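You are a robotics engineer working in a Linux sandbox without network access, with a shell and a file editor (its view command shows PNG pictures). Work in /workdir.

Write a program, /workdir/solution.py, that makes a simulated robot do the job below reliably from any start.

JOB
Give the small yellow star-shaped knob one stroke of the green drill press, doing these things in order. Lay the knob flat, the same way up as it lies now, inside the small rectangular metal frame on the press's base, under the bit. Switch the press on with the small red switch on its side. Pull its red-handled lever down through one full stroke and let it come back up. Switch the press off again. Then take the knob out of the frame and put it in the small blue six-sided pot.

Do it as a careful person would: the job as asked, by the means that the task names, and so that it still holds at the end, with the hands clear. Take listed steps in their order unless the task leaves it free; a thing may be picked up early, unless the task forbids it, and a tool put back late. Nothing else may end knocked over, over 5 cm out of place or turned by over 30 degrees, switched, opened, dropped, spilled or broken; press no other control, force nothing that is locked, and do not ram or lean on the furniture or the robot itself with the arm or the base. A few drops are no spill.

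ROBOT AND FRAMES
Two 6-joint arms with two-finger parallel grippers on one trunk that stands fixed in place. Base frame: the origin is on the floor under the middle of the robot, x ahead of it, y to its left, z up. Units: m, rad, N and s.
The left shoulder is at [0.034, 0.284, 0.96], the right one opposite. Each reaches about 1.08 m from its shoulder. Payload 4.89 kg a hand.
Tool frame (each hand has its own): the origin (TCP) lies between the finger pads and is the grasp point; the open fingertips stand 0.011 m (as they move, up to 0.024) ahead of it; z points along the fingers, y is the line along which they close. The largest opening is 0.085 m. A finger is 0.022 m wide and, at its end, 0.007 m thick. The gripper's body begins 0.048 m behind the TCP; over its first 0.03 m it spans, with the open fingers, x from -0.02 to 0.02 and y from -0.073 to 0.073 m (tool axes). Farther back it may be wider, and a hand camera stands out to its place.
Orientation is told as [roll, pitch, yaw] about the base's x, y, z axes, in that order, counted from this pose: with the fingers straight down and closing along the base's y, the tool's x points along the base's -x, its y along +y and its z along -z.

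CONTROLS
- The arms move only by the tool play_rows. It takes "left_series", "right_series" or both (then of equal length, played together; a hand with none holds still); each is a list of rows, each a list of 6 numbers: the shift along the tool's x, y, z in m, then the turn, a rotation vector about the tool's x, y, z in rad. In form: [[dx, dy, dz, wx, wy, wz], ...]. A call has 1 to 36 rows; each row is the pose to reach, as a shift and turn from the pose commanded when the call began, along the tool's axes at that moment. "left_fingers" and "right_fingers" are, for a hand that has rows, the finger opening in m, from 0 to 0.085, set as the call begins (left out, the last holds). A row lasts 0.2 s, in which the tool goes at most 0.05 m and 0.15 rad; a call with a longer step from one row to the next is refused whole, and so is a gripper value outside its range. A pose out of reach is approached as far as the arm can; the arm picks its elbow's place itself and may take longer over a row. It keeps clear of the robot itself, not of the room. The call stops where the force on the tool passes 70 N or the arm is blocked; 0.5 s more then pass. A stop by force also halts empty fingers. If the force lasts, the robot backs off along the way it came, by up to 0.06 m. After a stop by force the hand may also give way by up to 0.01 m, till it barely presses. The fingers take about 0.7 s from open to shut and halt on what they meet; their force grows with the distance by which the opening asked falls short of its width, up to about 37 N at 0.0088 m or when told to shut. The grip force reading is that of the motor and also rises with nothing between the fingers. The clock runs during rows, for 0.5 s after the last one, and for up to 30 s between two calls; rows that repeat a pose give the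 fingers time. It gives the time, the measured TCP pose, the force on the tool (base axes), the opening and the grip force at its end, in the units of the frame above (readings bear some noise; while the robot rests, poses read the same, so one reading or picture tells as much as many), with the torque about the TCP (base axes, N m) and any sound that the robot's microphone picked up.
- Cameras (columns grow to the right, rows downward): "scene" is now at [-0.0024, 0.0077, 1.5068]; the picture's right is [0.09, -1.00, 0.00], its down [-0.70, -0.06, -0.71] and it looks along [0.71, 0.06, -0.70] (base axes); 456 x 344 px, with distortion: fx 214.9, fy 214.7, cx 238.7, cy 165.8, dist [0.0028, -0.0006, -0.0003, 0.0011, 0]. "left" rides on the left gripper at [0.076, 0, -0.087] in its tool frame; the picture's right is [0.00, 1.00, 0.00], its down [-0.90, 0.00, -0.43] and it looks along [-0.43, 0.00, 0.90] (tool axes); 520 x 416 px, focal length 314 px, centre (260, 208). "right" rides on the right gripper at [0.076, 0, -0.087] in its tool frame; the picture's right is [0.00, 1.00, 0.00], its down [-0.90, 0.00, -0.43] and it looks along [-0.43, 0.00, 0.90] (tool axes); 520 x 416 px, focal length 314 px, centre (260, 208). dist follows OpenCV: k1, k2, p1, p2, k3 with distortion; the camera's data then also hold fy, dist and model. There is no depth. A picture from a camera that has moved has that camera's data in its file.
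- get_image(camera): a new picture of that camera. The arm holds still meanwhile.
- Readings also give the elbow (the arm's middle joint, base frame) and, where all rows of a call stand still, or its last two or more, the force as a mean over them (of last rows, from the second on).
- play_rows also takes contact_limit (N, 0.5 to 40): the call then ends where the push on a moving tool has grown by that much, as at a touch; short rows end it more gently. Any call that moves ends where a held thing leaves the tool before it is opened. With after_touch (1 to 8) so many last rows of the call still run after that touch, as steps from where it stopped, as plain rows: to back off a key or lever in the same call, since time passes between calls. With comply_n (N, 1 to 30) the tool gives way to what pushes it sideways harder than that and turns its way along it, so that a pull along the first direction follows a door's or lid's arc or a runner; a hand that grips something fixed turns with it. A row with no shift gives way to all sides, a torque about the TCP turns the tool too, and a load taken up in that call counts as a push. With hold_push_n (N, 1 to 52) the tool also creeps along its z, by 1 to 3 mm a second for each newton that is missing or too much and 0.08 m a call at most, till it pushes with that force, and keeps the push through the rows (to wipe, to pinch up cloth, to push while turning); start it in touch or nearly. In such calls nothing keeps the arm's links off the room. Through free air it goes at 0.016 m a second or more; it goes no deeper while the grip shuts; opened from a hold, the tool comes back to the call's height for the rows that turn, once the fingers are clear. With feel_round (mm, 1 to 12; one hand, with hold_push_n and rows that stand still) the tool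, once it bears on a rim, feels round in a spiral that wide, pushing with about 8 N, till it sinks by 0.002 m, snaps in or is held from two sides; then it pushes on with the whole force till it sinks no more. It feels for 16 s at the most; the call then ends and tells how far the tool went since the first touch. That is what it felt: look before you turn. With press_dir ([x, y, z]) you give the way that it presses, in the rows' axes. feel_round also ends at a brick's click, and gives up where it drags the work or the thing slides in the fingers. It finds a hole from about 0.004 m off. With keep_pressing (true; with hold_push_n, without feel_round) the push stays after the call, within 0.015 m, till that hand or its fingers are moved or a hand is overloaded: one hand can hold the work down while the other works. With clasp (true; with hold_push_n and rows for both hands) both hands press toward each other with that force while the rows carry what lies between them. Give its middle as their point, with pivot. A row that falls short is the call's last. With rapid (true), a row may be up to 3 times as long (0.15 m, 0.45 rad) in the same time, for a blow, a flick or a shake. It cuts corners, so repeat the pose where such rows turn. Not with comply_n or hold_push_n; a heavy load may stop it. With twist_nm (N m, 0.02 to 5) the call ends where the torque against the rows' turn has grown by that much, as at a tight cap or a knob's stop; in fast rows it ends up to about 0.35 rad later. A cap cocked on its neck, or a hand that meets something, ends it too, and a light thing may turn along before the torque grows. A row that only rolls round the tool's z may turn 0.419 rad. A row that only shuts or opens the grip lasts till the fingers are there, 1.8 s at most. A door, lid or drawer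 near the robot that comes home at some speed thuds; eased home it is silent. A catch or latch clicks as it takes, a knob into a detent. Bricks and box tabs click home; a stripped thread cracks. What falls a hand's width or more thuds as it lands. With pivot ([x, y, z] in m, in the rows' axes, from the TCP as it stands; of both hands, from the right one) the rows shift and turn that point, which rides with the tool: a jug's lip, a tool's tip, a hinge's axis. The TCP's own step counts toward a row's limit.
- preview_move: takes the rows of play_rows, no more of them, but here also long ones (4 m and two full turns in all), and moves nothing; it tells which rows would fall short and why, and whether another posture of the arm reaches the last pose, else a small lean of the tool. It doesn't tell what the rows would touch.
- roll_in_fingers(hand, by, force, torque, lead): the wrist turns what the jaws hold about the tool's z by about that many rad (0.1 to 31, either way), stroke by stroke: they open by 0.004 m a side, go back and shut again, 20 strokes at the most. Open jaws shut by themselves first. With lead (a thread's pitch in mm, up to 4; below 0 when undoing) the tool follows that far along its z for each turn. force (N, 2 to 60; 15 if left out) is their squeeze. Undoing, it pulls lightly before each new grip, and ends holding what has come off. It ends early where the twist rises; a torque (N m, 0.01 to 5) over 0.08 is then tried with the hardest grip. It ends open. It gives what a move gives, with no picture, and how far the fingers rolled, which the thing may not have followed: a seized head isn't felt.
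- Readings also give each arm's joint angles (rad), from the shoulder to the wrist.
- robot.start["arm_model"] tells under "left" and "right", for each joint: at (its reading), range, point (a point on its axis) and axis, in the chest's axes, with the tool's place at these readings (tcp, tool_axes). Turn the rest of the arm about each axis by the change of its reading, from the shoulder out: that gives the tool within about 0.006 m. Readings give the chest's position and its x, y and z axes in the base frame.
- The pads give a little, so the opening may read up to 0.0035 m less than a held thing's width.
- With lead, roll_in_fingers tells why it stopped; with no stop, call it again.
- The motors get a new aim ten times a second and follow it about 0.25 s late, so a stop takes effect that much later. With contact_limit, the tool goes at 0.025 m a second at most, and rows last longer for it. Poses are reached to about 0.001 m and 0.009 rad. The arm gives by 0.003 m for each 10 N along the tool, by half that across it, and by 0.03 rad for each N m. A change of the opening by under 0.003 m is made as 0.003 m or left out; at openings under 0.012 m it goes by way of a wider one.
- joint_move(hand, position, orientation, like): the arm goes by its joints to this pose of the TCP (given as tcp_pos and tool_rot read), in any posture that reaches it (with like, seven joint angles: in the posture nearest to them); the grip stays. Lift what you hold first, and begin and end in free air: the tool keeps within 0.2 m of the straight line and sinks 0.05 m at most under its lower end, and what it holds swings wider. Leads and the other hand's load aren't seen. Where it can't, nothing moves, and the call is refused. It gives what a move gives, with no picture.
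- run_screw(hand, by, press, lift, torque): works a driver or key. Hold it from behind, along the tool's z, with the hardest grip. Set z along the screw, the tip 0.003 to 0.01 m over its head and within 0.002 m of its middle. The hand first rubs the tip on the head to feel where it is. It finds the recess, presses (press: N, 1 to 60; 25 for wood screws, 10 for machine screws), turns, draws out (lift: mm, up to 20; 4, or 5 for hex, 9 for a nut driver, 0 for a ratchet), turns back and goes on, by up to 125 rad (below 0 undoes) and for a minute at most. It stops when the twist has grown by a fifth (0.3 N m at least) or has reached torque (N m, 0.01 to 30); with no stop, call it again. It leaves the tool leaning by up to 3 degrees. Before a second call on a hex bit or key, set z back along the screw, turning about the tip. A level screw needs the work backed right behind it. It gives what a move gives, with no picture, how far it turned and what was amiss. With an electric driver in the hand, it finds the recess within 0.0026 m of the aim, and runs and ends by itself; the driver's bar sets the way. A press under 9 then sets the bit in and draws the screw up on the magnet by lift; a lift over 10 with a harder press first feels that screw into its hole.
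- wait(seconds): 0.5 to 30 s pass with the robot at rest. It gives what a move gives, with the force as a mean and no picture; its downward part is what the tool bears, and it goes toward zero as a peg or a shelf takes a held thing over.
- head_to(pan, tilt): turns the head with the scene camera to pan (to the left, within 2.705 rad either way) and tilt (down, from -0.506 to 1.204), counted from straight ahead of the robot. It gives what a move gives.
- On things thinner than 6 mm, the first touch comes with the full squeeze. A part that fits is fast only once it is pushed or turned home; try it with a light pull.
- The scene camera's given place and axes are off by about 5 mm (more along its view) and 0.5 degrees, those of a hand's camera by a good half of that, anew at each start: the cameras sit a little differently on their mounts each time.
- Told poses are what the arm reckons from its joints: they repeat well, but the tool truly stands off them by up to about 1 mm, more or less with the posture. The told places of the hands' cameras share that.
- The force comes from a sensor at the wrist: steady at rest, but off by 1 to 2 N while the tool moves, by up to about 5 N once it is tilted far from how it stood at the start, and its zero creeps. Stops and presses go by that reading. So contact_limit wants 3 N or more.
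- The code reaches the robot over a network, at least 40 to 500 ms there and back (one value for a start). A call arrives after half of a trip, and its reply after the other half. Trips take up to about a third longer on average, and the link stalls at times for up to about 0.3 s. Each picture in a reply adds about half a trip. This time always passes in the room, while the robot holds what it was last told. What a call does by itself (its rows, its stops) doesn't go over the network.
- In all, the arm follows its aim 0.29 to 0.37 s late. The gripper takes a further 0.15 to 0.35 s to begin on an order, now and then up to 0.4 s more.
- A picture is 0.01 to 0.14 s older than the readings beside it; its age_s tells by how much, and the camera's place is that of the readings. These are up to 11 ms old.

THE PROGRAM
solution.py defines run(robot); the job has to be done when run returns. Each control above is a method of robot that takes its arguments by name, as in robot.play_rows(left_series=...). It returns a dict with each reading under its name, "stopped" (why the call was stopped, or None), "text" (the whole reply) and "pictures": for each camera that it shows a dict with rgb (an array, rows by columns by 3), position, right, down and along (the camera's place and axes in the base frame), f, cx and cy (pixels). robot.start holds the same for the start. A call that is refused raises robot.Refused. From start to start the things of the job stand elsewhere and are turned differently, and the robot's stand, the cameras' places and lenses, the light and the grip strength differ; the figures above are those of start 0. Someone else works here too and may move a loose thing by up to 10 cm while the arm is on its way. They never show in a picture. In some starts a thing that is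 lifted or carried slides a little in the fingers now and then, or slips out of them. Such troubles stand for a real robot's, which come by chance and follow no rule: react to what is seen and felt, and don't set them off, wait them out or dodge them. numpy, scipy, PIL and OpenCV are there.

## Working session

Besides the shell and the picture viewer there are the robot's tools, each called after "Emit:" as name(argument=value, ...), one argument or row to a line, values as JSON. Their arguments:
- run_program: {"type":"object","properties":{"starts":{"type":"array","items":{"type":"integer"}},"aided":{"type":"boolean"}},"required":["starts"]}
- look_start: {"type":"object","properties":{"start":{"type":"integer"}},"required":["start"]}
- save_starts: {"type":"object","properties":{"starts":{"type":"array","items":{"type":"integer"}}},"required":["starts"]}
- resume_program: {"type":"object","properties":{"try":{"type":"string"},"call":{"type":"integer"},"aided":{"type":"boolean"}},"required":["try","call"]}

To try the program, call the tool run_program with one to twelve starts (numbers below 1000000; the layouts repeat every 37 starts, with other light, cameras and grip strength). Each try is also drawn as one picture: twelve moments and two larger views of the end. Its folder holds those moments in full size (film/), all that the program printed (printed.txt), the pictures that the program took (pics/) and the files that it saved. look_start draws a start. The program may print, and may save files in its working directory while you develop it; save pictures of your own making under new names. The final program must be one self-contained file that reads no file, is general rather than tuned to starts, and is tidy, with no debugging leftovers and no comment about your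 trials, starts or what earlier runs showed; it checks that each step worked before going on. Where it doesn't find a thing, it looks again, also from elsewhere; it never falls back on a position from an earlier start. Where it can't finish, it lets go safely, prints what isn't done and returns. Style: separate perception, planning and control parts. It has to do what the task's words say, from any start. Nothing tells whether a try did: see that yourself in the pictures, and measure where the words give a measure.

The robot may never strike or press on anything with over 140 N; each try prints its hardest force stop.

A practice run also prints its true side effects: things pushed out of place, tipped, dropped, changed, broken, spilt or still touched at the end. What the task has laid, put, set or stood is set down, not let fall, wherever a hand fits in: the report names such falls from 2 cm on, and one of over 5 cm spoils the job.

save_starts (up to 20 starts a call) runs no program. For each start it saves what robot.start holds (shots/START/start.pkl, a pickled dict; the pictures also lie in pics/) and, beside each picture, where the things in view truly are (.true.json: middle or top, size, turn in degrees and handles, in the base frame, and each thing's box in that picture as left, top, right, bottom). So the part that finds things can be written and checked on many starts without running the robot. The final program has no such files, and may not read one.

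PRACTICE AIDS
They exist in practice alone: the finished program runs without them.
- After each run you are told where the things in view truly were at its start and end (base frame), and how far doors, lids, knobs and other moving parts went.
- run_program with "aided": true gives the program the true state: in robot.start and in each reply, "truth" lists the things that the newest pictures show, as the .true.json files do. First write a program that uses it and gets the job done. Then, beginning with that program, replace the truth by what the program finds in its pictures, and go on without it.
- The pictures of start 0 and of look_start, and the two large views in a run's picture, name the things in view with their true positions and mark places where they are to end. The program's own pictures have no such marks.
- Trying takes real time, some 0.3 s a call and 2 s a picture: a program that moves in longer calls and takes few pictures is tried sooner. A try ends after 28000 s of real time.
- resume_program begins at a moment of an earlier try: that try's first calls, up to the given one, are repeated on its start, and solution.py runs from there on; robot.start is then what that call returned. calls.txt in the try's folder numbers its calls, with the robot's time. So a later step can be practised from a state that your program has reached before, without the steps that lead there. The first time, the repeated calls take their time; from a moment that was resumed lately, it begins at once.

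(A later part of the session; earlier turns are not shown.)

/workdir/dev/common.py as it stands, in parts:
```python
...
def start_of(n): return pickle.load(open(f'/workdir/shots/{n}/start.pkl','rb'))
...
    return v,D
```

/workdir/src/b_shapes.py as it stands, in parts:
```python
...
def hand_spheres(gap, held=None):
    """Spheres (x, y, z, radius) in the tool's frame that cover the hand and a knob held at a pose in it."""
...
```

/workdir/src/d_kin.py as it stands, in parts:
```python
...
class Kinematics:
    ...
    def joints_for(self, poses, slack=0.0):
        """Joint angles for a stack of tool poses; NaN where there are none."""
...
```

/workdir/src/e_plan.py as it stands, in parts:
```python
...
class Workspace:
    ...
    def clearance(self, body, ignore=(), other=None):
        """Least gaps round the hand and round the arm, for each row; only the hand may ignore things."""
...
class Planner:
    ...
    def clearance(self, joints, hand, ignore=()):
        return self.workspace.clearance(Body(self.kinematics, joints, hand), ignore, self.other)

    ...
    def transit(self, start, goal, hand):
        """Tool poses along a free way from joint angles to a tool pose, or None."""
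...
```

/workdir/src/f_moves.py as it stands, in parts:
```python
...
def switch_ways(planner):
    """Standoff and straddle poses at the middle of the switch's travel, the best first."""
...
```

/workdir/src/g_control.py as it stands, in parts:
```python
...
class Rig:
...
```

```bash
ROWS_PER_CALL = 36
BRISK, STEADY, SLOW, CAREFUL, CREEP = (0.045, 0.135), (0.02, 0.08), (0.006, 0.04), (0.003, 0.04), (0.001, 0.02)


def paced(path, pace):
    """Rows along a path of close poses, with a soft start and end; a pace is a row's shift and turn."""
    shifts = np.linalg.norm(np.diff(path[:, :3, 3], axis=0), axis=1)
    turns = Rotation.from_matrix(path[:-1, :3, :3].transpose(0, 2, 1) @ path[1:, :3, :3]).magnitude()
    length = np.r_[0, np.cumsum(np.maximum(shifts / pace[0], turns / pace[1]) + 1e-9)]
    count = int(np.ceil(length[-1] + 1.0))
    speeds = np.minimum(1.0, 0.5 * np.minimum(np.arange(1, count + 1), np.arange(count, 0, -1)))
    rows = []
    for reached in np.cumsum(speeds) / speeds.sum() * length[-1]:
        index = min(np.searchsorted(length, reached, "right") - 1, len(path) - 2)
        part = (reached - length[index]) / (length[index + 1] - length[index])
        rows.append(path[index] @ nudge(part * offset(path[index], path[index + 1])))
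    return rows


class Arm:
    """Moves one arm along given poses and keeps its latest readings."""

    def __init__(self, robot, side):
        self.robot, self.side = robot, side
        self.kinematics = Kinematics(robot.start, side)
        self.held = None
        self.read(robot.start)
        self.aim = self.pose

    def read(self, reply):
        def value(name):
            return np.array(reply[f"{self.side}_{name}"], float)

        rotation = Rotation.from_euler("xyz", value("tool_rot")).as_matrix() @ FINGERS_DOWN
        self.pose = pose(value("tcp_pos"), rotation)
        self.joints = value("joint angles")[JOINTS]
        self.force = value("contact_force")
        self.gap = float(value("finger_gap"))
        self.stopped = reply["stopped"]
        debug_reply(self, reply)

    def body(self):
        return Body(self.kinematics, self.joints, hand_spheres(self.gap, self.held))

    def play(self, rows, fingers=None, **options):
        """Play poses as rows. False if the robot stopped on the way."""
        for first in range(0, len(rows), ROWS_PER_CALL):
            part = rows[first:first + ROWS_PER_CALL]
            order = {f"{self.side}_series": [offset(self.aim, row).tolist() for row in part]}
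            if fingers is not None:
                order[f"{self.side}_fingers"] = float(fingers)
            self.read(self.robot.play_rows(**order, **options))
            self.aim = self.pose if self.stopped else part[-1]
            if self.held is not None and self.gap < HUB_GAP - 0.005:
                raise Setback("the knob slipped out of the fingers")
            if self.stopped:
                return False
        return True

    def follow(self, path, pace=BRISK, fingers=None, **options):
        """Run along a path of close poses without a halt."""
        rows = paced(np.array([self.aim, *path]), pace)
        return self.play(rows + rows[-1:], fingers, **options)

    def go(self, *goals, pace=STEADY, fingers=None, **options):
        """Go to each of the goals in turn, in straight lines."""
        rows = [row for pair in zip([self.aim, *goals], goals) for row in paced(np.array(pair), pace)]
        return self.play(rows + rows[-1:], fingers, **options)

    def shift(self, shift, pace=SLOW, **options):
        return self.go(shifted(self.aim, shift), pace=pace, **options)

    def touch(self, shift, force=4, pace=CREEP):
        """Shift till the hand meets something. False if it met nothing."""
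        return not self.shift(shift, pace, contact_limit=force)

    def set_fingers(self, gap):
        self.held = None
        self.play([self.aim] * 5, gap)


class Rig:
    """Both arms, their cameras and the map that they move in. One arm works while the other is parked."""

    def __init__(self, robot, press):
        self.robot = robot
        self.workspace = Workspace(press, doubt=0.02)
        self.survey = Survey(press)
        self.arms = {side: Arm(robot, side) for side in SIDES}
        self.planners = {side: Planner(self.arms[side].kinematics, self.workspace) for side in SIDES}
        self.parks = {side: cheapest(parking(self.planners[side], side)).poses for side in SIDES}
        self.surveyed = set()
        for side, other in (SIDES, SIDES[::-1]):
            if self.parks[other] is None:
                raise Unfinished(f"there is no room for the {other} arm to stand by")
            kinematics = self.arms[other].kinematics
            self.planners[side].other = Body(kinematics, kinematics.joints_for(np.array(self.parks[other])),
                                             hand_spheres(VIEW_GAP))

    @property
    def press(self):
        return self.workspace.press

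    def other(self, arm):
        return self.arms[SIDES[1 - SIDES.index(arm.side)]]

    def choose(self, plans_for, penalty=lambda side: 0.0):
        """The arm with the best of the plans that a function gives for a planner, and its plans."""
        plans = {side: plans_for(self.planners[side]) for side in SIDES}
        side = min(SIDES, key=lambda side: cheapest(plans[side]).cost + penalty(side))
        return self.arms[side], plans[side]

    def park(self, arm):
        if np.linalg.norm(offset(arm.aim, self.parks[arm.side][0])) > 0.02:
            planner = self.planners[arm.side]
            parked, planner.other = planner.other, self.other(arm).body()
            try:
                self.move(arm, [Plan(0.0, self.parks[arm.side])], VIEW_GAP)
            finally:
                planner.other = parked

    def travel(self, arm, plans, gap=None):
        """Bring an arm to the first pose of one of the plans, the other arm out of its way; gives that plan's poses."""
        self.park(self.other(arm))
        return self.move(arm, plans, gap)

    def move(self, arm, plans, gap):
        hand = hand_spheres(max(gap or 0, arm.gap), arm.held)
        for plan in plans:
            way = self.planners[arm.side].transit(arm.joints, plan.poses[0], hand)
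            if way is not None:
                arrived = arm.follow(way, BRISK if arm.held is None else STEADY, gap)
                if not arrived or np.linalg.norm(offset(arm.aim, arm.pose)[:3]) > 0.01:
                    raise Setback(f"the {arm.side} arm was held up on its way")
                return plan.poses
        raise Setback(f"there is no free way for the {arm.side} arm")

    def picture(self, arm):
        picture = self.robot.get_image(camera=arm.side)["pictures"][arm.side]
        return self.survey.place(View(picture, arm.side, arm.pose, arm.gap))

    def scene(self):
        return View(self.robot.get_image(camera="scene")["pictures"]["scene"])

    def look_at(self, arm, target, distance, slant, azimuth=None):
        """Bring a hand's camera to a good place and take a picture of a target."""
        self.travel(arm, viewpoints(self.planners[arm.side], arm.joints, target, distance, slant, azimuth), VIEW_GAP)
        return self.picture(arm)

    def calibrate(self, arm):
        """Measure the press's pose and the mount of an arm's camera, once for each arm."""
        if arm.side in self.surveyed:
            return
        good = 0
        for distance, slant, azimuth in SURVEY_VIEWS:
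            view = self.look_at(arm, to_outer(self.press, -0.015 * X), distance, rad(slant), rad(azimuth))
            if not self.survey.views:
                self.survey.press = PressFinder(view).refine(self.press)[1]
            if self.survey.add(view):
                good += 1
                self.workspace.press, self.workspace.doubt = self.survey.press, 0.0 if good > 1 else 0.005
            debug_survey(self, arm)
            if good == 4:
                break
        if good < 3:
            raise Setback("the frame on the press's base wasn't seen well enough")
        self.surveyed.add(arm.side)
E
cat >> src/f_moves.py <<'E'
E
python - <<'E'
def sub(f,a,b):
    s=open(f).read(); assert s.count(a)==1,(f,a,s.count(a)); open(f,'w').write(s.replace(a,b)) 
sub('/workdir/src/f_moves.py','LANDING_X = -0.0065\n','''LANDING_X = -0.0065
SURVEY_VIEWS = [(0.26, 40, 0), (0.22, 35, -55), (0.18, 42, 0), (0.22, 35, 55),
                (0.25, 30, 25), (0.25, 30, -25), (0.2, 50, 0)]
''')
sub('/workdir/src/f_moves.py','''    def standoff(self):
        return backed(self.at(0.0), 0.06)
''','''    def __getitem__(self, index):
        """The standoff and the caging pose at the lever's rest."""
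        return (backed(self.at(0.0), 0.06), self.at(0.0))[index]
''')
sub('/workdir/src/f_moves.py','way = [path.standoff(), path.at(0.0), *path.between','way = [path[0], path[1], *path.between')
E
cat > src/h_job.py <<'E'


# =============================================================================
# The job
# =============================================================================

ATTEMPTS = 6
GOOD_AGREEMENT = 0.68
SEARCH_PLACES = [(-0.08, -0.17), (0.1, -0.18), (-0.11, 0.0), (-0.08, 0.16), (0.1, 0.15), (-0.12, -0.33)]


def find_press(robot):
    """The press's rough pose and the scene view that shows it."""
    view = View(robot.start["pictures"]["scene"])
    for pan, tilt in ((0.0, 0.75), (-0.6, 0.75), (0.6, 0.75), (0.0, 1.0), (None, None)):
        press = PressFinder(view).search()
        if press is not None:
            return press, view
        if pan is not None:
            robot.head_to(pan=pan, tilt=tilt)
            view = View(robot.get_image(camera="scene")["pictures"]["scene"])
    raise Unfinished("the drill press wasn't found")


class Job:
    """The steps of the job. Each one looks, acts and checks, and is tried again after a setback."""

    def __init__(self, robot):
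        press, view = find_press(robot)
        self.rig = Rig(robot, press)
        self.places = self.rig.workspace.places
        self.leads = {thing: [seen.pose for seen in find_standing(view, thing, press)] for thing in (Knob, Pot)}
        self.places.update({thing: leads[0] for thing, leads in self.leads.items() if leads})
        self.switch = None
        self.running = False

    def do(self, step):
        """Run a step till it finds its own result as it should be."""
        for _ in range(ATTEMPTS):
            try:
                if step():
                    return
            except Setback as setback:
                print(f"Setback: {setback}.")
                self.recover()
        raise Unfinished("it didn't work in several attempts")

    def recover(self):
        """Leave both hands empty."""
        for arm in self.rig.arms.values():
            if arm.held is not None and arm.gap < HUB_GAP - 0.005:
                self.note(Knob, self.beneath(arm))
                arm.held = None
            elif arm.held is not None:
                self.set_down(arm)

    # ---- Finding the loose things -------------------------------------------

    def note(self, thing, place):
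        self.places[thing] = place

    def beneath(self, arm):
        """Where the knob would lie if it fell straight from the hand."""
        point = to_outer(arm.pose, arm.held[:3, 3])
        return pose((*point[:2], support_under(self.rig.press, point)))

    def search_places(self, thing):
        """Where to look for a thing: where it last was, where the head's camera sees it, then all over."""
        if thing in self.places:
            yield self.places[thing]
        yield from self.leads.pop(thing, [])[1:]
        for arm in self.rig.arms.values():
            self.rig.park(arm)
        yield from (seen.pose for seen in find_standing(self.rig.scene(), thing, self.rig.press))
        yield from (self.rig.press @ pose((x, y, -PLATE_THICKNESS)) for x, y in SEARCH_PLACES)

    def locate(self, thing, arm):
        """A thing's pose, measured from close above it."""
        self.rig.calibrate(arm)
        for place in self.search_places(thing):
            for _ in range(3):
                view = self.rig.look_at(arm, to_outer(place, thing.MIDDLE * Z), 0.17 + thing.HEIGHT, rad(20))
                sightings = find_standing(view, thing, self.rig.press)
                debug_seen(self, thing, sightings)
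                if not sightings:
                    break
                if sightings[0].agreement > GOOD_AGREEMENT:
                    self.note(thing, sightings[0].pose)
                    if apart(sightings[0].pose, place) < 0.03:
                        return sightings[0].pose
                place = sightings[0].pose
        raise Unfinished(f"the {thing.NAME} wasn't found standing on the bench")

    def handy_arm(self, plans_for):
        """The arm with the best plans, one whose camera is calibrated by preference, and those plans."""
        return self.rig.choose(plans_for, lambda side: (side not in self.rig.surveyed) + 0.2 * (side == "left"))

    # ---- Handling the knob --------------------------------------------------

    def take(self, arm, plans, knob):
        """Grip the knob by its hub and lift it."""
        hover, hop, grip = self.rig.travel(arm, plans, pick_gap(self.rig.press, knob))
        seen = find_near(self.rig.picture(arm), Knob, self.rig.press, knob)
        debug_seen(self, Knob, [seen])
        if seen.agreement < 0.5 or apart(seen.pose, knob) > 0.006:
            raise Setback("the knob isn't where it was")
        arm.go(hop, grip, pace=SLOW, contact_limit=5)
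        if np.linalg.norm(offset(arm.pose, grip)[:3]) < 0.005:
            arm.set_fingers(0.0)
        if abs(arm.gap - HUB_GAP) > 0.003:
            arm.set_fingers(pick_gap(self.rig.press, knob))
            arm.go(hop, hover)
            raise Setback("the fingers didn't get hold of the knob's hub")
        arm.held = inverse(arm.pose) @ shifted(knob, (arm.pose[:3, 3] - grip[:3, 3]) * Z)
        del self.places[Knob]
        arm.go(hop, hover)

    def carry(self, arm, plans_for):
        """Carry the knob to the start of a plan, and plan anew if it has slid in the fingers on the way."""
        for _ in range(3):
            way = self.rig.travel(arm, plans_for(self.rig.planners[arm.side], arm.held))
            held = knob_in_hand(self.rig.picture(arm), self.rig.press, arm.held)
            debug_held(self, arm)
            if held is arm.held:
                return way
            arm.held = held
        raise Setback("the knob doesn't keep still in the fingers")

    def release(self, arm, gap, *way_out):
        self.note(Knob, self.beneath(arm) @ level_pose(0, 0, 0, heading(arm.pose @ arm.held)))
        arm.set_fingers(gap)
        arm.go(*way_out)

    def set_down(self, arm):
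        """Lay the held knob on an open part of the bench."""
        hover, hop, end = self.carry(arm, set_downs)
        arm.go(hop)
        arm.touch(-(HOP_HEIGHT + 0.005) * Z)
        self.release(arm, WIDE_GAP, hop, hover)

    def move_to_open_bench(self, knob):
        arm, plans = self.handy_arm(lambda planner: picks(planner, knob, rad([0, 15, 30, 42])))
        if arm.side in self.rig.surveyed:
            self.take(arm, plans, knob)
            self.set_down(arm)
        else:
            self.rig.calibrate(arm)

    def seat(self, arm):
        """Lower the held knob into the frame and slide it up to the front wall."""
        hover, hop, landing, seat = self.carry(arm, seatings)
        ahead, left = self.rig.press[:3, 0], self.rig.press[:3, 1]
        for aside in (0, 0.0015, -0.0015, 0.003, -0.003):
            arm.go(shifted(hop, aside * left), shifted(landing, aside * left + (FRAME_WALL + 0.002) * Z),
                   pace=SLOW, contact_limit=6)
            arm.touch(-(FRAME_WALL + 0.006) * Z)
            debug("landed", aside, arm.pose[:3, 3] - landing[:3, 3])
            if arm.pose[2, 3] - landing[2, 3] < FRAME_WALL / 2:
                break
            arm.shift(0.003 * Z)
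        else:
            arm.go(hop, hover)
            raise Setback("the knob didn't go into the frame")
        arm.shift(0.0007 * Z)
        arm.touch(((seat[:3, 3] - arm.aim[:3, 3]) @ ahead - 0.005) * ahead)
        debug("at wall", to_inner(self.rig.press, arm.pose[:3, 3]) - to_inner(self.rig.press, seat[:3, 3]))
        arm.shift(-0.0005 * Z)
        self.release(arm, NARROW_GAP, shifted(arm.aim, HOP_HEIGHT * Z), hover)

    def is_seated(self, arm):
        """Whether the knob is seen flat in the frame, with its hub clear of the bit."""
        view = self.rig.look_at(arm, to_outer(self.places[Knob], Knob.MIDDLE * Z), 0.18, rad(30), rad(60))
        sightings = find_standing(self.rig.survey.anchored(view), Knob, self.rig.press)
        debug_seen(self, Knob, sightings)
        if not sightings or sightings[0].agreement < GOOD_AGREEMENT:
            return False
        self.note(Knob, sightings[0].pose)
        x, y, _ = to_inner(self.rig.press, sightings[0].pose[:3, 3])
        return -0.0145 < x < -0.0098 and abs(y) < 0.004

    # ---- The steps ----------------------------------------------------------

    def lay_knob_in_frame(self):
        guess = self.places.get(Knob, self.rig.press)
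        arm, _ = self.handy_arm(lambda planner: picks_for_frame(planner, guess) or picks(planner, guess, rad([0, 30])))
        knob = self.locate(Knob, arm)
        arm, plans = self.handy_arm(lambda planner: picks_for_frame(planner, knob))
        if cheapest(plans).cost > 4:
            self.move_to_open_bench(knob)
        elif arm.side not in self.rig.surveyed:
            self.rig.calibrate(arm)
        else:
            self.take(arm, plans, knob)
            self.seat(arm)
            return self.is_seated(arm)
        return False

    def switch_on(self):
        return self.slide_switch(SWITCH_TRAVEL)

    def switch_off(self):
        return self.slide_switch(0.0)

    def slide_switch(self, goal):
        """Straddle the slider and push it to one end of its travel."""
        if self.switch is None:
            arm, plans = self.rig.choose(switch_ways)
            way = self.rig.travel(arm, plans, SWITCH_GAP)
            self.switch = arm, way, self.switch_reading(arm)
        arm, way, off_reading = self.switch
        self.rig.travel(arm, [Plan(0.0, way)], SWITCH_GAP)
        travel = np.clip(self.switch_reading(arm) - off_reading, 0, SWITCH_TRAVEL)
        if abs(travel - goal) > 0.002:
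            forward = -self.rig.press[:3, 0]
            before, after = (shifted(way[1], (place - SWITCH_TRAVEL / 2) * forward) for place in (travel, goal))
            push = np.sign(goal - travel) * forward
            if arm.go(backed(before, 0.02), before, pace=SLOW, contact_limit=8):
                self.running = True
                arm.go(shifted(after, 0.002 * push), pace=CAREFUL)
                debug("switch sliding", arm.force @ push, arm.gap)
                arm.touch(0.014 * push, 6, (0.0015, 0.02))
                debug("switch end", (arm.pose[:3, 3] - after[:3, 3]) @ push, arm.force @ push, arm.gap)
                arm.go(after, pace=SLOW)
            arm.go(backed(arm.aim, 0.02), way[0])
            travel = self.switch_reading(arm) - off_reading
        done = abs(travel - goal) < 0.002
        self.running = goal > 0 or not done
        return done

    def switch_reading(self, arm):
        reading = switch_travel(self.rig.picture(arm), self.rig.press)
        debug("switch", reading)
        if reading is None:
            raise Setback("the switch isn't seen")
        return reading

    def pull_lever(self):
        """Cage the handle, pull till the stroke ends and go back up with it."""
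        arm, plans = self.rig.choose(lambda planner: [LeverPath.best(planner, flip) for flip in (0, np.pi)])
        path = self.rig.travel(arm, sorted((plan for plan in plans if plan.poses), key=lambda plan: plan.cost), LEVER_GAP)
        if not lever_at_rest(self.rig.picture(arm), self.rig.press):
            raise Setback("the lever's handle isn't seen")
        if not arm.go(path[1], pace=SLOW, contact_limit=8):
            arm.go(path[0])
            raise Setback("the fingers didn't go round the handle")
        free = rad(54)
        met = not (arm.follow(path.between(0.0, free), STEADY)
                   and arm.follow(path.between(free, path.ANGLES[-1]), CAREFUL, contact_limit=14))
        reached = path.angle_of(arm.pose)
        debug("lever", met, np.degrees(reached), arm.force, arm.gap)
        debug_look(self, arm)
        arm.follow(path.between(reached, 0.0), STEADY)
        arm.go(path[0])
        if not met:
            raise Setback("the hand didn't feel the end of the stroke")
        if reached < LEVER_STROKE - rad(3):
            print("Not done: the stroke ended early, against something solid.")
        if not lever_at_rest(self.rig.picture(arm), self.rig.press):
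            raise Unfinished("the lever didn't come back up")
        return True

    def put_knob_in_pot(self):
        def both(planner):
            knob, pot = self.places[Knob], self.places.get(Pot, self.rig.press)
            taking = picks(planner, knob, rad([30, 34, 38, 42, 48]))
            if not taking:
                return []
            grip = taking[0].poses[-1]
            joints = planner.kinematics.joints_for(grip[None])[0]
            putting = cheapest(pottings(planner, joints, pot, inverse(grip) @ knob)).cost
            return [Plan(plan.cost + putting, plan.poses) for plan in taking]

        arm, _ = self.handy_arm(both)
        pot = self.locate(Pot, arm)
        if knob_in_pot(self.rig.picture(arm), pot):
            return True
        knob = self.locate(Knob, arm)
        self.take(arm, both(self.rig.planners[arm.side]), knob)
        for _ in range(3):
            hover, end = self.carry(arm, lambda planner, held: pottings(planner, arm.joints, self.places[Pot], held))
            seen = find_near(self.rig.picture(arm), Pot, self.rig.press, self.places[Pot])
            debug_seen(self, Pot, [seen])
            if seen.agreement > 0.5 and apart(seen.pose, self.places[Pot]) < 0.004:
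                break
            raise Setback("the pot isn't where it was")
        arm.go(end, pace=CAREFUL, contact_limit=3.5)
        debug("in pot", arm.pose[:3, 3] - end[:3, 3])
        debug_look(self, arm)
        if arm.pose[2, 3] - end[2, 3] > 0.012:
            arm.go(hover)
            raise Setback("the knob didn't go down into the pot")
        arm.shift(0.002 * Z)
        self.release(arm, POT_GAP, hover)
        del self.places[Knob]
        pot = self.locate(Pot, arm)
        return knob_in_pot(self.rig.picture(arm), pot)

    def stand_clear(self):
        for arm in self.rig.arms.values():
            self.rig.park(arm)
        return True


def run(robot):
    debug_start(robot)
    job = Job(robot)
    steps = [("lay the knob in the frame", job.lay_knob_in_frame), ("switch the press on", job.switch_on),
             ("pull the lever", job.pull_lever), ("switch the press off", job.switch_off),
             ("put the knob in the pot", job.put_knob_in_pot), ("move the hands clear", job.stand_clear)]
    for index, (name, step) in enumerate(steps):
        try:
            debug("STEP", name)
            job.do(step)
        except (Unfinished, Setback) as trouble:
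            print(f"Stopped, because {trouble}. Not done: " + "; ".join(name for name, _ in steps[index:]) + ".")
            return
    print("The job is done.")
E
cat > dev/hooks.py <<'E'


# ---- development hooks ----
import pickle as _pickle, time as _time
np.set_printoptions(precision=4, suppress=True, linewidth=200)
_D = {"truth": {}, "n": 0, "t": 0.0}
_KN, _PO = "printed star knob", "printed plant pot"


def debug(*a):
    print("[%5.1f]" % _D["t"], *[np.round(x, 4) if isinstance(x, (float, np.floating)) else x for x in a], flush=True)


def _absorb(reply):
    for t in reply.get("truth") or []:
        _D["truth"][t["name"]] = t


def debug_start(robot):
    _absorb(robot.start)
    _D["real"] = _time.time()
    init = View.__init__

    def keep(self, picture, side=None, tool=None, gap=None):
        init(self, picture, side, tool, gap)
        _D["n"] += 1
        _D["last"] = dict(pic=picture, side=side, tool=tool, gap=gap, truth=dict(_D["truth"]))
        if "rig" in _D:
            _D["last"].update(press=_D["rig"].press, mounts=_D["rig"].survey.mounts, held=_D["rig"].arms[side].held if side else None,
                              places={k.NAME: v for k, v in _D["rig"].workspace.places.items()})
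        _pickle.dump(_D["last"], open("v%02d_%s.pkl" % (_D["n"], side), "wb"))
        debug("   view", _D["n"], side)
    View.__init__ = keep
    rig_init = Rig.__init__

    class Spy:
        def __init__(self, robot):
            self._r = robot

        def __getattr__(self, name):
            return getattr(self._r, name)

        def get_image(self, **k):
            r = self._r.get_image(**k)
            _absorb(r)
            return r

    def rig_keep(self, robot, press):
        rig_init(self, Spy(robot), press)
        _D["rig"] = self
    Rig.__init__ = rig_keep


def debug_reply(arm, reply):
    _D["t"] = reply.get("time", 0.0)
    extra = [l[:150] for l in reply.get("text", "").split("\n")
             if not l.startswith(("left", "right", "chest", "head", "time", "truth", "stopped")) and l.strip()]
    if _D["t"] and (arm.stopped or extra):
        debug("   reply", arm.side, (arm.stopped or "")[:110], extra, "gap %.4f" % arm.gap)


def _true_press():
    j = _D["truth"].get("drill press jig")
    return None if j is None else pose(j["top"], turn(Z, rad(j["yaw"] + 90)))


def _true(thing):
    t = _D["truth"].get(_KN if thing is Knob else _PO)
    return None if t is None else (pose([*t["centre"][:2], t["foot_top_z"][0]], turn(Z, rad(t["yaw"] + (0 if thing is Knob else 30)))), t["tilt"])


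def debug_survey(rig, arm):
    P = _true_press()
    debug("survey", len(rig.survey.views), "mount", np.round(1000 * rig.survey.mounts[arm.side], 1),
          "press", rig.press[:3, 3], round(np.degrees(heading(rig.press)), 2), "" if P is None else np.round(1000 * offset(P, rig.press)[[0, 1, 2, 5]], 1))


def debug_seen(job, thing, sightings):
    P = job.rig.press
    for s in sightings[:2]:
        out = ["seen", thing.NAME, "%.2f" % s.agreement, np.round(1000 * to_inner(P, s.pose[:3, 3]), 1), round(np.degrees(wrap(heading(s.pose) - heading(P), thing.PERIOD)), 1)]
        t = _true(thing)
        if t is not None:
            out += ["err", np.round(1000 * (s.pose[:3, 3] - t[0][:3, 3]) @ P[:3, :3], 1), round(np.degrees(wrap(heading(s.pose) - heading(t[0]), thing.PERIOD)), 1), "tilt", t[1]]
        debug(*out)
    if not sightings:
        debug("seen no", thing.NAME)


def debug_held(job, arm):
    t = _true(Knob)
    if t is not None:
        k = arm.pose @ arm.held
        debug("held err", np.round(1000 * (k[:3, 3] - t[0][:3, 3]) @ job.rig.press[:3, :3], 1), round(np.degrees(wrap(heading(k) - heading(t[0]), Knob.PERIOD)), 1), "tilt", t[1], "gap", arm.gap)


def debug_look(job, arm):
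    if _D["truth"]:
        job.rig.picture(arm)
        debug("truth", [(k[12:], t["now"]) for k, t in _D["truth"].items() if "now" in t and k.startswith("drill")], _D["truth"].get(_KN), _D["truth"].get(_PO))
E
cat > dev/build.py <<'E'
"""build.py [final]: concatenates src into solution.py; the final build drops the development hooks."""
import glob,sys,re
text=''.join(open(f).read() for f in sorted(glob.glob('/workdir/src/[a-z]_*.py')))
if sys.argv[1:]==['final']:
    text=''.join(l for l in text.splitlines(True) if not re.match(r'\s*debug\w*\(',l))
    assert 'debug' not in text
else: text+=open('/workdir/dev/hooks.py').read()
text=re.sub(r'\n{4,}','\n\n\n',text)
compile(text,'solution.py','exec')
open('/workdir/solution.py','w').write(text); print(text.count('\n'),'lines')
E
cat > dev/common.py <<'E'
import sys,glob
for f in sorted(glob.glob('/workdir/src/[a-z]_*.py'))+['/workdir/dev/hooks.py']:
    exec(compile(open(f).read(),f,'exec'),globals())
import pickle,json
def truth_of(n):
    T={}
    for f in glob.glob(f'/workdir/shots/{n%37}/pics/*.true.json'):
        for t in json.load(open(f))['things']: T.setdefault(t['name'],t)
    return T
def start_of(n): return pickle.load(open(f'/workdir/shots/{n}/start.pkl','rb'))
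def true_press(T):
    j=T['drill press jig']; return pose(j['top'],turn(Z,rad(j['yaw']+90)))
def true_thing(T,name):
    t=T[name]; return pose([*t['centre'][:2],t['foot_top_z'][0]],turn(Z,rad(t['yaw'])))
KN,PO='printed star knob','printed plant pot'
def load_view(f):
    D=pickle.load(open(f,'rb')); v=View(D['pic'],D['side'],D['tool'],D['gap'])
    if D['side']: v.camera=v.tool@CAMERA_MOUNT@nudge(D['mounts'][D['side']])
    return v,D
E
python dev/build.py && cd dev && python t_scene.py; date
```

```text
1825 lines
 0 like 0.83 err [-8. 15.] -1.3deg  knob n=2 0.97 [240.  -6.   0.]  pot n=1 0.97 [-19.   6.  -0.] 1.1s
 1 like 0.73 err [-7. -3.] 0.5deg  knob n=1 0.97 [-5. -3.  0.]  pot n=1 0.95 [-4. -6. -0.] 0.9s
 2 like 0.77 err [-13.   5.] 0.9deg  knob n=1 0.96 [-14.  -2.   0.]  pot n=1 0.97 [-11.  -3.  -0.] 1.1s
 3 like 0.84 err [ -0. -11.] -0.2deg  knob n=1 0.96 [  9. -10.   0.]  pot n=1 0.96 [ 9. -8. -0.] 1.0s
 4 like 0.77 err [-3. -3.] -1.2deg  knob n=1 0.94 [-6. -6.  0.]  pot n=1 0.93 [-3. -4. -0.] 1.0s
 5 like 0.86 err [ 8. -1.] 0.3deg  knob n=1 0.94 [10.  6.  0.]  pot n=1 0.98 [ 8.  6. -0.] 1.0s
 6 like 0.84 err [-11.   1.] -0.9deg  knob n=1 0.96 [-9. -8.  0.]  pot n=1 0.95 [-7. -6. -0.] 0.9s
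 7 like 0.83 err [5. 1.] -2.8deg  knob n=1 0.96 [ 3.  6. -0.]  pot n=1 0.98 [ 7.  7. -0.] 0.9s
 8 like 0.82 err [ 0. -3.] 0.2deg  knob n=1 0.94 [ 0. -3. -0.]  pot n=1 0.94 [ 4. -4. -0.] 1.1s
 9 like 0.77 err [-3. -1.] 1.2deg  knob n=1 0.95 [-0. -4. -0.]  pot n=1 0.98 [-0. -3.  0.] 1.0s
10 like 0.79 err [-18.   8.] 0.6deg  knob n=1 0.96 [-15.  -4.   0.]  pot n=1 0.90 [-10.  -5.  -0.] 1.1s
11 like 0.78 err [-2. -4.] 0.4deg  knob n=1 0.95 [-0. -1.  0.]  pot n=1 0.98 [-0. -2. -0.] 1.1s
12 like 0.86 err [-2.  1.] 0.4deg  knob n=1 0.98 [-2. -1.  0.]  pot n=1 0.95 [-3. -2. -0.] 1.1s
13 like 0.73 err [-12.   6.] -2.4deg  knob n=1 0.98 [-16.  -4.   0.]  pot n=1 0.96 [-12.  -9.  -0.] 1.1s
14 like 0.68 err [ 3. -7.] 1.3deg  knob n=1 0.97 [8. 1. 0.]  pot n=1 0.95 [10. -0.  0.] 0.9s
15 like 0.80 err [-4.  6.] 0.7deg  knob n=1 0.96 [-5.  3.  0.]  pot n=1 0.97 [-4.  2. -0.] 1.1s
16 like 0.87 err [8. 7.] -0.1deg  knob n=1 0.94 [12.  6.  0.]  pot n=1 0.90 [ 9.  7. -0.] 1.3s
17 like 0.80 err [-12.   3.] -0.7deg  knob n=1 0.95 [-10.   3.   0.]  pot n=1 0.96 [-8. -0. -0.] 1.0s
18 like 0.74 err [ 5. -6.] -0.8deg  knob n=1 0.96 [10. -9.  0.]  pot n=1 0.91 [10. -7. -0.] 1.1s
19 like 0.76 err [-0. -6.] 0.4deg  knob n=1 0.94 [ 9. -7.  0.]  pot n=1 0.92 [ 6.  0. -0.] 1.0s
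20 like 0.85 err [-2. -5.] -0.4deg  knob n=1 0.95 [-0. -7.  0.]  pot n=1 0.94 [ 4. -4. -0.] 1.0s
21 like 0.76 err [12. -1.] -1.0deg  knob n=1 0.97 [16. -4.  0.]  pot n=1 0.95 [12.  3.  0.] 1.0s
22 like 0.77 err [10. -7.] 2.2deg  knob n=1 0.97 [14.  4. -0.]  pot n=1 0.97 [12.  2. -0.] 0.9s
23 like 0.79 err [  3. -12.] -2.7deg  knob n=2 0.96 [  7. -11.   0.]  pot n=1 0.98 [10. -8. -0.] 1.3s
24 like 0.83 err [-1.  3.] -0.6deg  knob n=1 0.93 [-1.  2.  0.]  pot n=1 0.96 [-1.  1. -0.] 1.1s
25 like 0.82 err [0. 7.] -0.4deg  knob n=2 0.96 [224. -36.   0.]  pot n=1 0.94 [2. 8. 0.] 1.2s
26 like 0.86 err [-10.  17.] -1.1deg  knob n=1 0.91 [-17.   7.   0.]  pot n=1 0.95 [-14.   6.   0.] 1.1s
27 like 0.84 err [-1.  3.] -2.5deg  knob n=1 0.95 [-2.  2.  0.]  pot n=1 0.98 [ 1.  2. -0.] 1.0s
28 like 0.73 err [ 7. -0.] 0.7deg  knob n=1 0.95 [ 7. -1.  0.]  pot n=1 0.96 [ 6.  4. -0.] 1.0s
29 like 0.84 err [-17.   5.] 0.9deg  knob n=1 0.97 [-17.  -6.   0.]  pot n=1 0.95 [-14.  -8.  -0.] 1.1s
30 like 0.85 err [-16.   6.] -0.4deg  knob n=2 0.97 [-18.  -6.   0.]  pot n=1 0.98 [-16.  -8.  -0.] 1.3s
31 like 0.73 err [-3. -3.] 0.8deg  knob n=1 0.96 [ 8. -5.  0.]  pot n=1 0.96 [ 0.  1. -0.] 0.9s
32 like 0.79 err [3. 8.] 0.6deg  knob n=1 0.98 [-5.  9.  0.]  pot n=1 0.96 [-0.  8. -0.] 0.9s
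33 like 0.83 err [ 4. -7.] 1.1deg  knob n=1 0.98 [10. -2.  0.]  pot n=1 0.98 [ 8. -1. -0.] 0.9s
34 like 0.78 err [-9. 12.] -2.2deg  knob n=1 0.96 [-8. 13.  0.]  pot n=2 0.97 [-8.  7.  0.] 1.2s
35 like 0.76 err [-10.   3.] -0.9deg  knob n=1 0.95 [-12.   5.   0.]  pot n=1 0.97 [-9.  0.  0.] 0.9s
36 like 0.79 err [-13.   5.] -1.7deg  knob n=1 0.96 [-13.  -4.   0.]  pot n=1 0.94 [-6. -4. -0.] 1.0s
37 like 0.77 err [-13.  -5.] 0.5deg  knob n=1 0.95 [ -3. -13.   0.]  pot n=1 0.97 [ -4. -10.  -0.] 1.2s
38 like 0.82 err [ 5. -1.] -0.7deg  knob n=1 0.96 [ 8. -2. -0.]  pot n=1 0.95 [ 5. -3. -0.] 1.1s
39 like 0.77 err [-5.  8.] 0.6deg  knob n=1 0.97 [-12.   7.   0.]  pot n=1 0.98 [-6.  4. -0.] 1.0s
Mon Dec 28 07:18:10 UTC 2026
```

Emit:
run_program(
  starts=[35,0],
  aided=true,
)

```text
start 35: the program ran to its end; ended at 84 s after 33 calls; force stops 0; side effects: none; picture: runs/009_start35/film.png
truly, at the start (base frame, m): printed star knob middle [0.705, -0.163, 0.752], turned 1.0 degrees; drill press jig top [0.635, -0.03, 0.76], turned -90.0 degrees; drill press power switch middle [0.717, 0.009, 0.935], slid to 0.0 (shut 0.0, open 0.014); drill press lever middle [0.626, -0.079, 1.029], turned to -0.0 degrees (shut 0.0, open 78.0); printed plant pot middle [0.618, 0.105, 0.768], turned -22.0 degrees; drill press ram middle [0.637, -0.03, 0.943], slid to -0.0 (shut 0.0, open 0.055); disc sander disc middle [0.684, -0.43, 0.84], turned to 0.0 degrees (shut 0.0, open 360.0)
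truly, at the end (base frame, m): printed star knob middle [0.623, -0.03, 0.772], turned 14.0 degrees; drill press jig top [0.635, -0.03, 0.76], turned -90.0 degrees; drill press power switch middle [0.717, 0.009, 0.935], slid to 0.0 (shut 0.0, open 0.014); drill press lever middle [0.626, -0.079, 1.029], turned to -0.0 degrees (shut 0.0, open 78.0); printed plant pot middle [0.618, 0.105, 0.768], turned -22.0 degrees
truly, parts that move: drill press power switch slides from 0 (shut) to 14 (open) mm: 0 at the start, 0 to 0 on the way, 0 at the end; drill press lever turns from 0 (shut) to 78 (open) degrees: -0 at the start, -0 to -0 on the way, -0 at the end; drill press ram slides from 0 (shut) to 55 (open) mm: -0 at the start, -0 to -0 on the way, -0 at the end; disc sander disc turns from 0 (shut) to 360 (open) degrees: 0 at the start, 0 to 0 on the way, 0 at the end; drill press chuck turns from 0 (shut) to 360 (open) degrees: 0 at the start, 0 to 0 on the way, 0 at the end
[  0.0]    view 1 None
[  0.0] STEP lay the knob in the frame
[  8.9]    view 2 right
[  8.9] survey 1 mount [ 0.  -0.   0.2  2.   0.2  0.2] press [ 0.634  -0.0286  0.7666] 0.21 [-1.   1.4  6.6  3.6]
[ 13.1]    view 3 right
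[ 13.1] survey 2 mount [ 0.1 -1.6 -0.6  2.9 -2.9 -1.4] press [ 0.6322 -0.0297  0.7659] 0.03 [-2.8  0.3  5.9  0.6]
[ 17.3]    view 4 right
[ 17.3] survey 3 mount [ 0.4 -1.2 -0.3  4.2 -4.3 -1.3] press [ 0.6324 -0.0299  0.7656] 0.1 [-2.6  0.1  5.6  1.8]
[ 22.0]    view 5 right
[ 22.0] survey 4 mount [ 0.2 -1.7  1.1  3.7 -4.3 -0.5] press [ 0.6329 -0.0302  0.7643] 0.08 [-2.1 -0.2  4.3  1.3]
[ 30.3]    view 6 right
[ 30.3] seen knob 0.96 [  72.5 -133.4  -19.3] 1.6 err [ 0.6 -0.5  5. ] 0.7 tilt 0
[ 34.4]    view 7 right
[ 34.4] seen knob 0.97 [  69.3 -132.4  -21.2] 1.2 err [-2.6  0.5  3.1] 0.3 tilt 0
[ 46.5]    view 8 right
[ 46.5] in hand 0.8811 [-0.002   0.0001 -0.0026  0.0004 -0.0023  0.0005]
[ 46.5] held err [ 1.2 -0.3  4.6] 0.2 tilt 0 gap 0.0161
[ 48.6]    view 9 right
[ 48.6] in hand 0.8839 [-0.     -0.      0.      0.0003  0.0057  0.0004]
[ 48.6] held err [-0.9  0.1  2. ] 0.3 tilt 0 gap 0.0161
[ 55.0]    reply right stopped in row 8 (right hand): the force on the tool changed by as much as was asked; the commanded pose now l [] gap 0.0161
[ 55.0] landed 0 [-0.0003 -0.      0.0041]
[ 62.2]    reply right stopped in row 14 (right hand): the force on the tool changed by as much as was asked; the commanded pose now  [] gap 0.0161
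[ 62.2] landed 0.0015 [ 0.0007  0.0015 -0.0021]
[ 66.5]    reply right stopped in row 9 (right hand): the force on the tool changed by as much as was asked; the commanded pose now l [] gap 0.0161
[ 66.5] at wall [ 0.0004  0.0015 -0.0012]
[ 76.1]    view 10 right
[ 76.1] seen knob 0.94 [-11.6  -0.8   0.6] 14.2 err [-1.6 -1.   4.9] 0.3 tilt 0
[ 76.1] STEP switch the press on
Setback: there is no free way for the left arm.
Setback: there is no free way for the left arm.
Setback: there is no free way for the left arm.
Setback: there is no free way for the left arm.
Setback: there is no free way for the left arm.
Setback: there is no free way for the left arm.
Stopped, because it didn't work in several attempts. Not done: switch the press on; pull the lever; switch the press off; put the knob in the pot; move the hands clear.

start 0: the program ran to its end; ended at 23 s after 9 calls; force stops 0; side effects: none; picture: runs/009_start0/film.png
truly, at the start (base frame, m): printed star knob middle [0.752, -0.057, 0.752], turned 112.0 degrees; drill press jig top [0.612, 0.074, 0.76], turned -45.0 degrees; drill press power switch middle [0.642, 0.159, 0.935], slid to 0.0 (shut 0.0, open 0.014); drill press lever middle [0.64, 0.033, 1.029], turned to -0.0 degrees (shut 0.0, open 78.0); printed plant pot middle [0.58, 0.277, 0.768], turned 18.0 degrees; drill press ram middle [0.613, 0.075, 0.943], slid to -0.0 (shut 0.0, open 0.055); drill press chuck middle [0.612, 0.074, 0.861], turned to 0.0 degrees (shut 0.0, open 360.0)
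truly, at the end (base frame, m): printed star knob middle [0.752, -0.057, 0.752], turned 112.0 degrees; drill press jig top [0.612, 0.074, 0.76], turned -45.0 degrees; drill press power switch middle [0.642, 0.159, 0.935], slid to 0.0 (shut 0.0, open 0.014); drill press lever middle [0.64, 0.033, 1.029], turned to -0.0 degrees (shut 0.0, open 78.0); printed plant pot middle [0.58, 0.277, 0.768], turned 18.0 degrees; drill press ram middle [0.613, 0.075, 0.943], slid to -0.0 (shut 0.0, open 0.055); drill press chuck middle [0.612, 0.074, 0.861], turned to 0.0 degrees (shut 0.0, open 360.0); model car middle [0.318, 0.841, 0.928], turned 105.0 degrees; blue model car rear wheels middle [0.438, 0.737, 0.913], turned to -0.0 degrees (shut 0.0, open 360.0); model car middle [0.46, 0.7, 0.928], turned 120.0 degrees; blue model car front wheels middle [0.481, 0.663, 0.913], turned to -0.0 degrees (shut 0.0, open 360.0); printed block middle [0.955, 0.106, 0.758], turned 45.0 degrees; safety goggles middle [0.764, 0.367, 0.777], turned -25.0 degrees; drill press cord middle [0.868, 0.282, 0.757]
truly, parts that move: drill press power switch slides from 0 (shut) to 14 (open) mm: 0 at the start, 0 to 0 on the way, 0 at the end; drill press lever turns from 0 (shut) to 78 (open) degrees: -0 at the start, -0 to -0 on the way, -0 at the end; drill press ram slides from 0 (shut) to 55 (open) mm: -0 at the start, -0 to -0 on the way, -0 at the end; drill press chuck turns from 0 (shut) to 360 (open) degrees: 0 at the start, 0 to 0 on the way, 0 at the end; blue model car rear wheels turns from 0 (shut) to 360 (open) degrees: -0 at the start, -0 to -0 on the way, -0 at the end; blue model car front wheels turns from 0 (shut) to 360 (open) degrees: -0 at the start, -0 to -0 on the way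, -0 at the end; disc sander disc turns from 0 (shut) to 360 (open) degrees: 0 at the start, 0 to 0 on the way, 0 at the end
[  0.0]    view 1 None
[  0.0] STEP lay the knob in the frame
[  8.9]    view 2 right
[  8.9] survey 1 mount [-0.   0.   0.1 -0.5  0.8  0.5] press [0.6099 0.0712 0.7633] 45.52 [-3.5 -0.5  3.3  9.1]
[ 13.1]    view 3 right
[ 13.1] survey 2 mount [ 1.8  2.7  1.1 -0.4 -0.4  0.9] press [0.6106 0.0739 0.7648] 45.32 [-1.1  0.9  4.8  5.5]
[ 17.3]    view 4 right
[ 17.3] survey 3 mount [ 1.9  2.7  1.5 -0.9 -1.2  1.5] press [0.6107 0.0737 0.7647] 45.35 [-1.1  0.7  4.7  6.2]
[ 22.0]    view 5 right
[ 22.0] survey 4 mount [ 1.1  2.3  2.9 -0.8  0.5  3.7] press [0.6112 0.0737 0.7634] 45.37 [-0.8  0.4  3.4  6.4]
Setback: there is no free way for the right arm.
Setback: there is no free way for the right arm.
Setback: there is no free way for the right arm.
Setback: there is no free way for the right arm.
Setback: there is no free way for the right arm.
Setback: there is no free way for the right arm.
Stopped, because it didn't work in several attempts. Not done: lay the knob in the frame; switch the press on; pull the lever; switch the press off; put the knob in the pot; move the hands clear.
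```

```bash
cd /workdir/dev && cat ../runs/009_start35/calls.txt | tail -8 | cut -c1-200; cat > t.py <<'E'
from common import *
v,D=load_view('../runs/009_start35/v10_right.pkl')
class R: start=start_of(35)
rig=Rig(R,D['press']); rig.workspace.doubt=0; rig.workspace.places={Knob:D['places']['knob'],Pot:D['places']['pot']}
print(rig.parks)
pl=rig.planners['left']; ws=switch_ways(pl); print([w.cost for w in ws])
q=pl.kinematics.joints_for(np.array(rig.parks['left']))[0]; print(q)
for w in ws:
    q2=pl.kinematics.joints_for(w.poses[0][None])[0]
    print(q2,pl.clearance(np.array([q,q2]),hand_spheres(0.05)))
    r=pl.transit(q,w.poses[0],hand_spheres(0.05)); print(r is not None)
E
python t.py
```

```text
26 63.8 s play_rows
27 66.5 s play_rows
28 68.0 s play_rows
29 70.5 s play_rows
30 72.9 s play_rows
31 76.1 s play_rows
32 76.4 s get_image
33 83.6 s play_rows
{'right': [array([[-1.  ,  0.  ,  0.  ,  0.15],
       [ 0.  ,  1.  ,  0.  , -0.6 ],
       [ 0.  ,  0.  , -1.  ,  1.15],
       [ 0.  ,  0.  ,  0.  ,  1.  ]])], 'left': [array([[-1.  ,  0.  ,  0.  ,  0.15],
       [ 0.  ,  1.  ,  0.  ,  0.6 ],
       [ 0.  ,  0.  , -1.  ,  1.15],
       [ 0.  ,  0.  ,  0.  ,  1.  ]])]}
[np.float64(0.13089969389957473), np.float64(0.13089969389957473), np.float64(0.21816615649929122), np.float64(0.21816615649929122)]
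[-1.8366 -0.8304  2.0212  1.1908  1.5708 -1.8366]
[0.0475 0.5325 1.5641 2.1547 0.6995 1.6466] [[0.06  0.045]
 [0.06  0.06 ]]
True
[ 0.0475  0.5325  1.5641  2.1547  0.6995 -1.495 ] [[0.06  0.045]
 [0.06  0.06 ]]
True
[0.1044 0.5165 1.4881 2.0929 0.8773 1.7084] [[0.06   0.0395]
 [0.06   0.06  ]]
True
[ 0.1044  0.5165  1.4881  2.0929  0.8773 -1.4332] [[0.06   0.0395]
 [0.06   0.06  ]]
True
```

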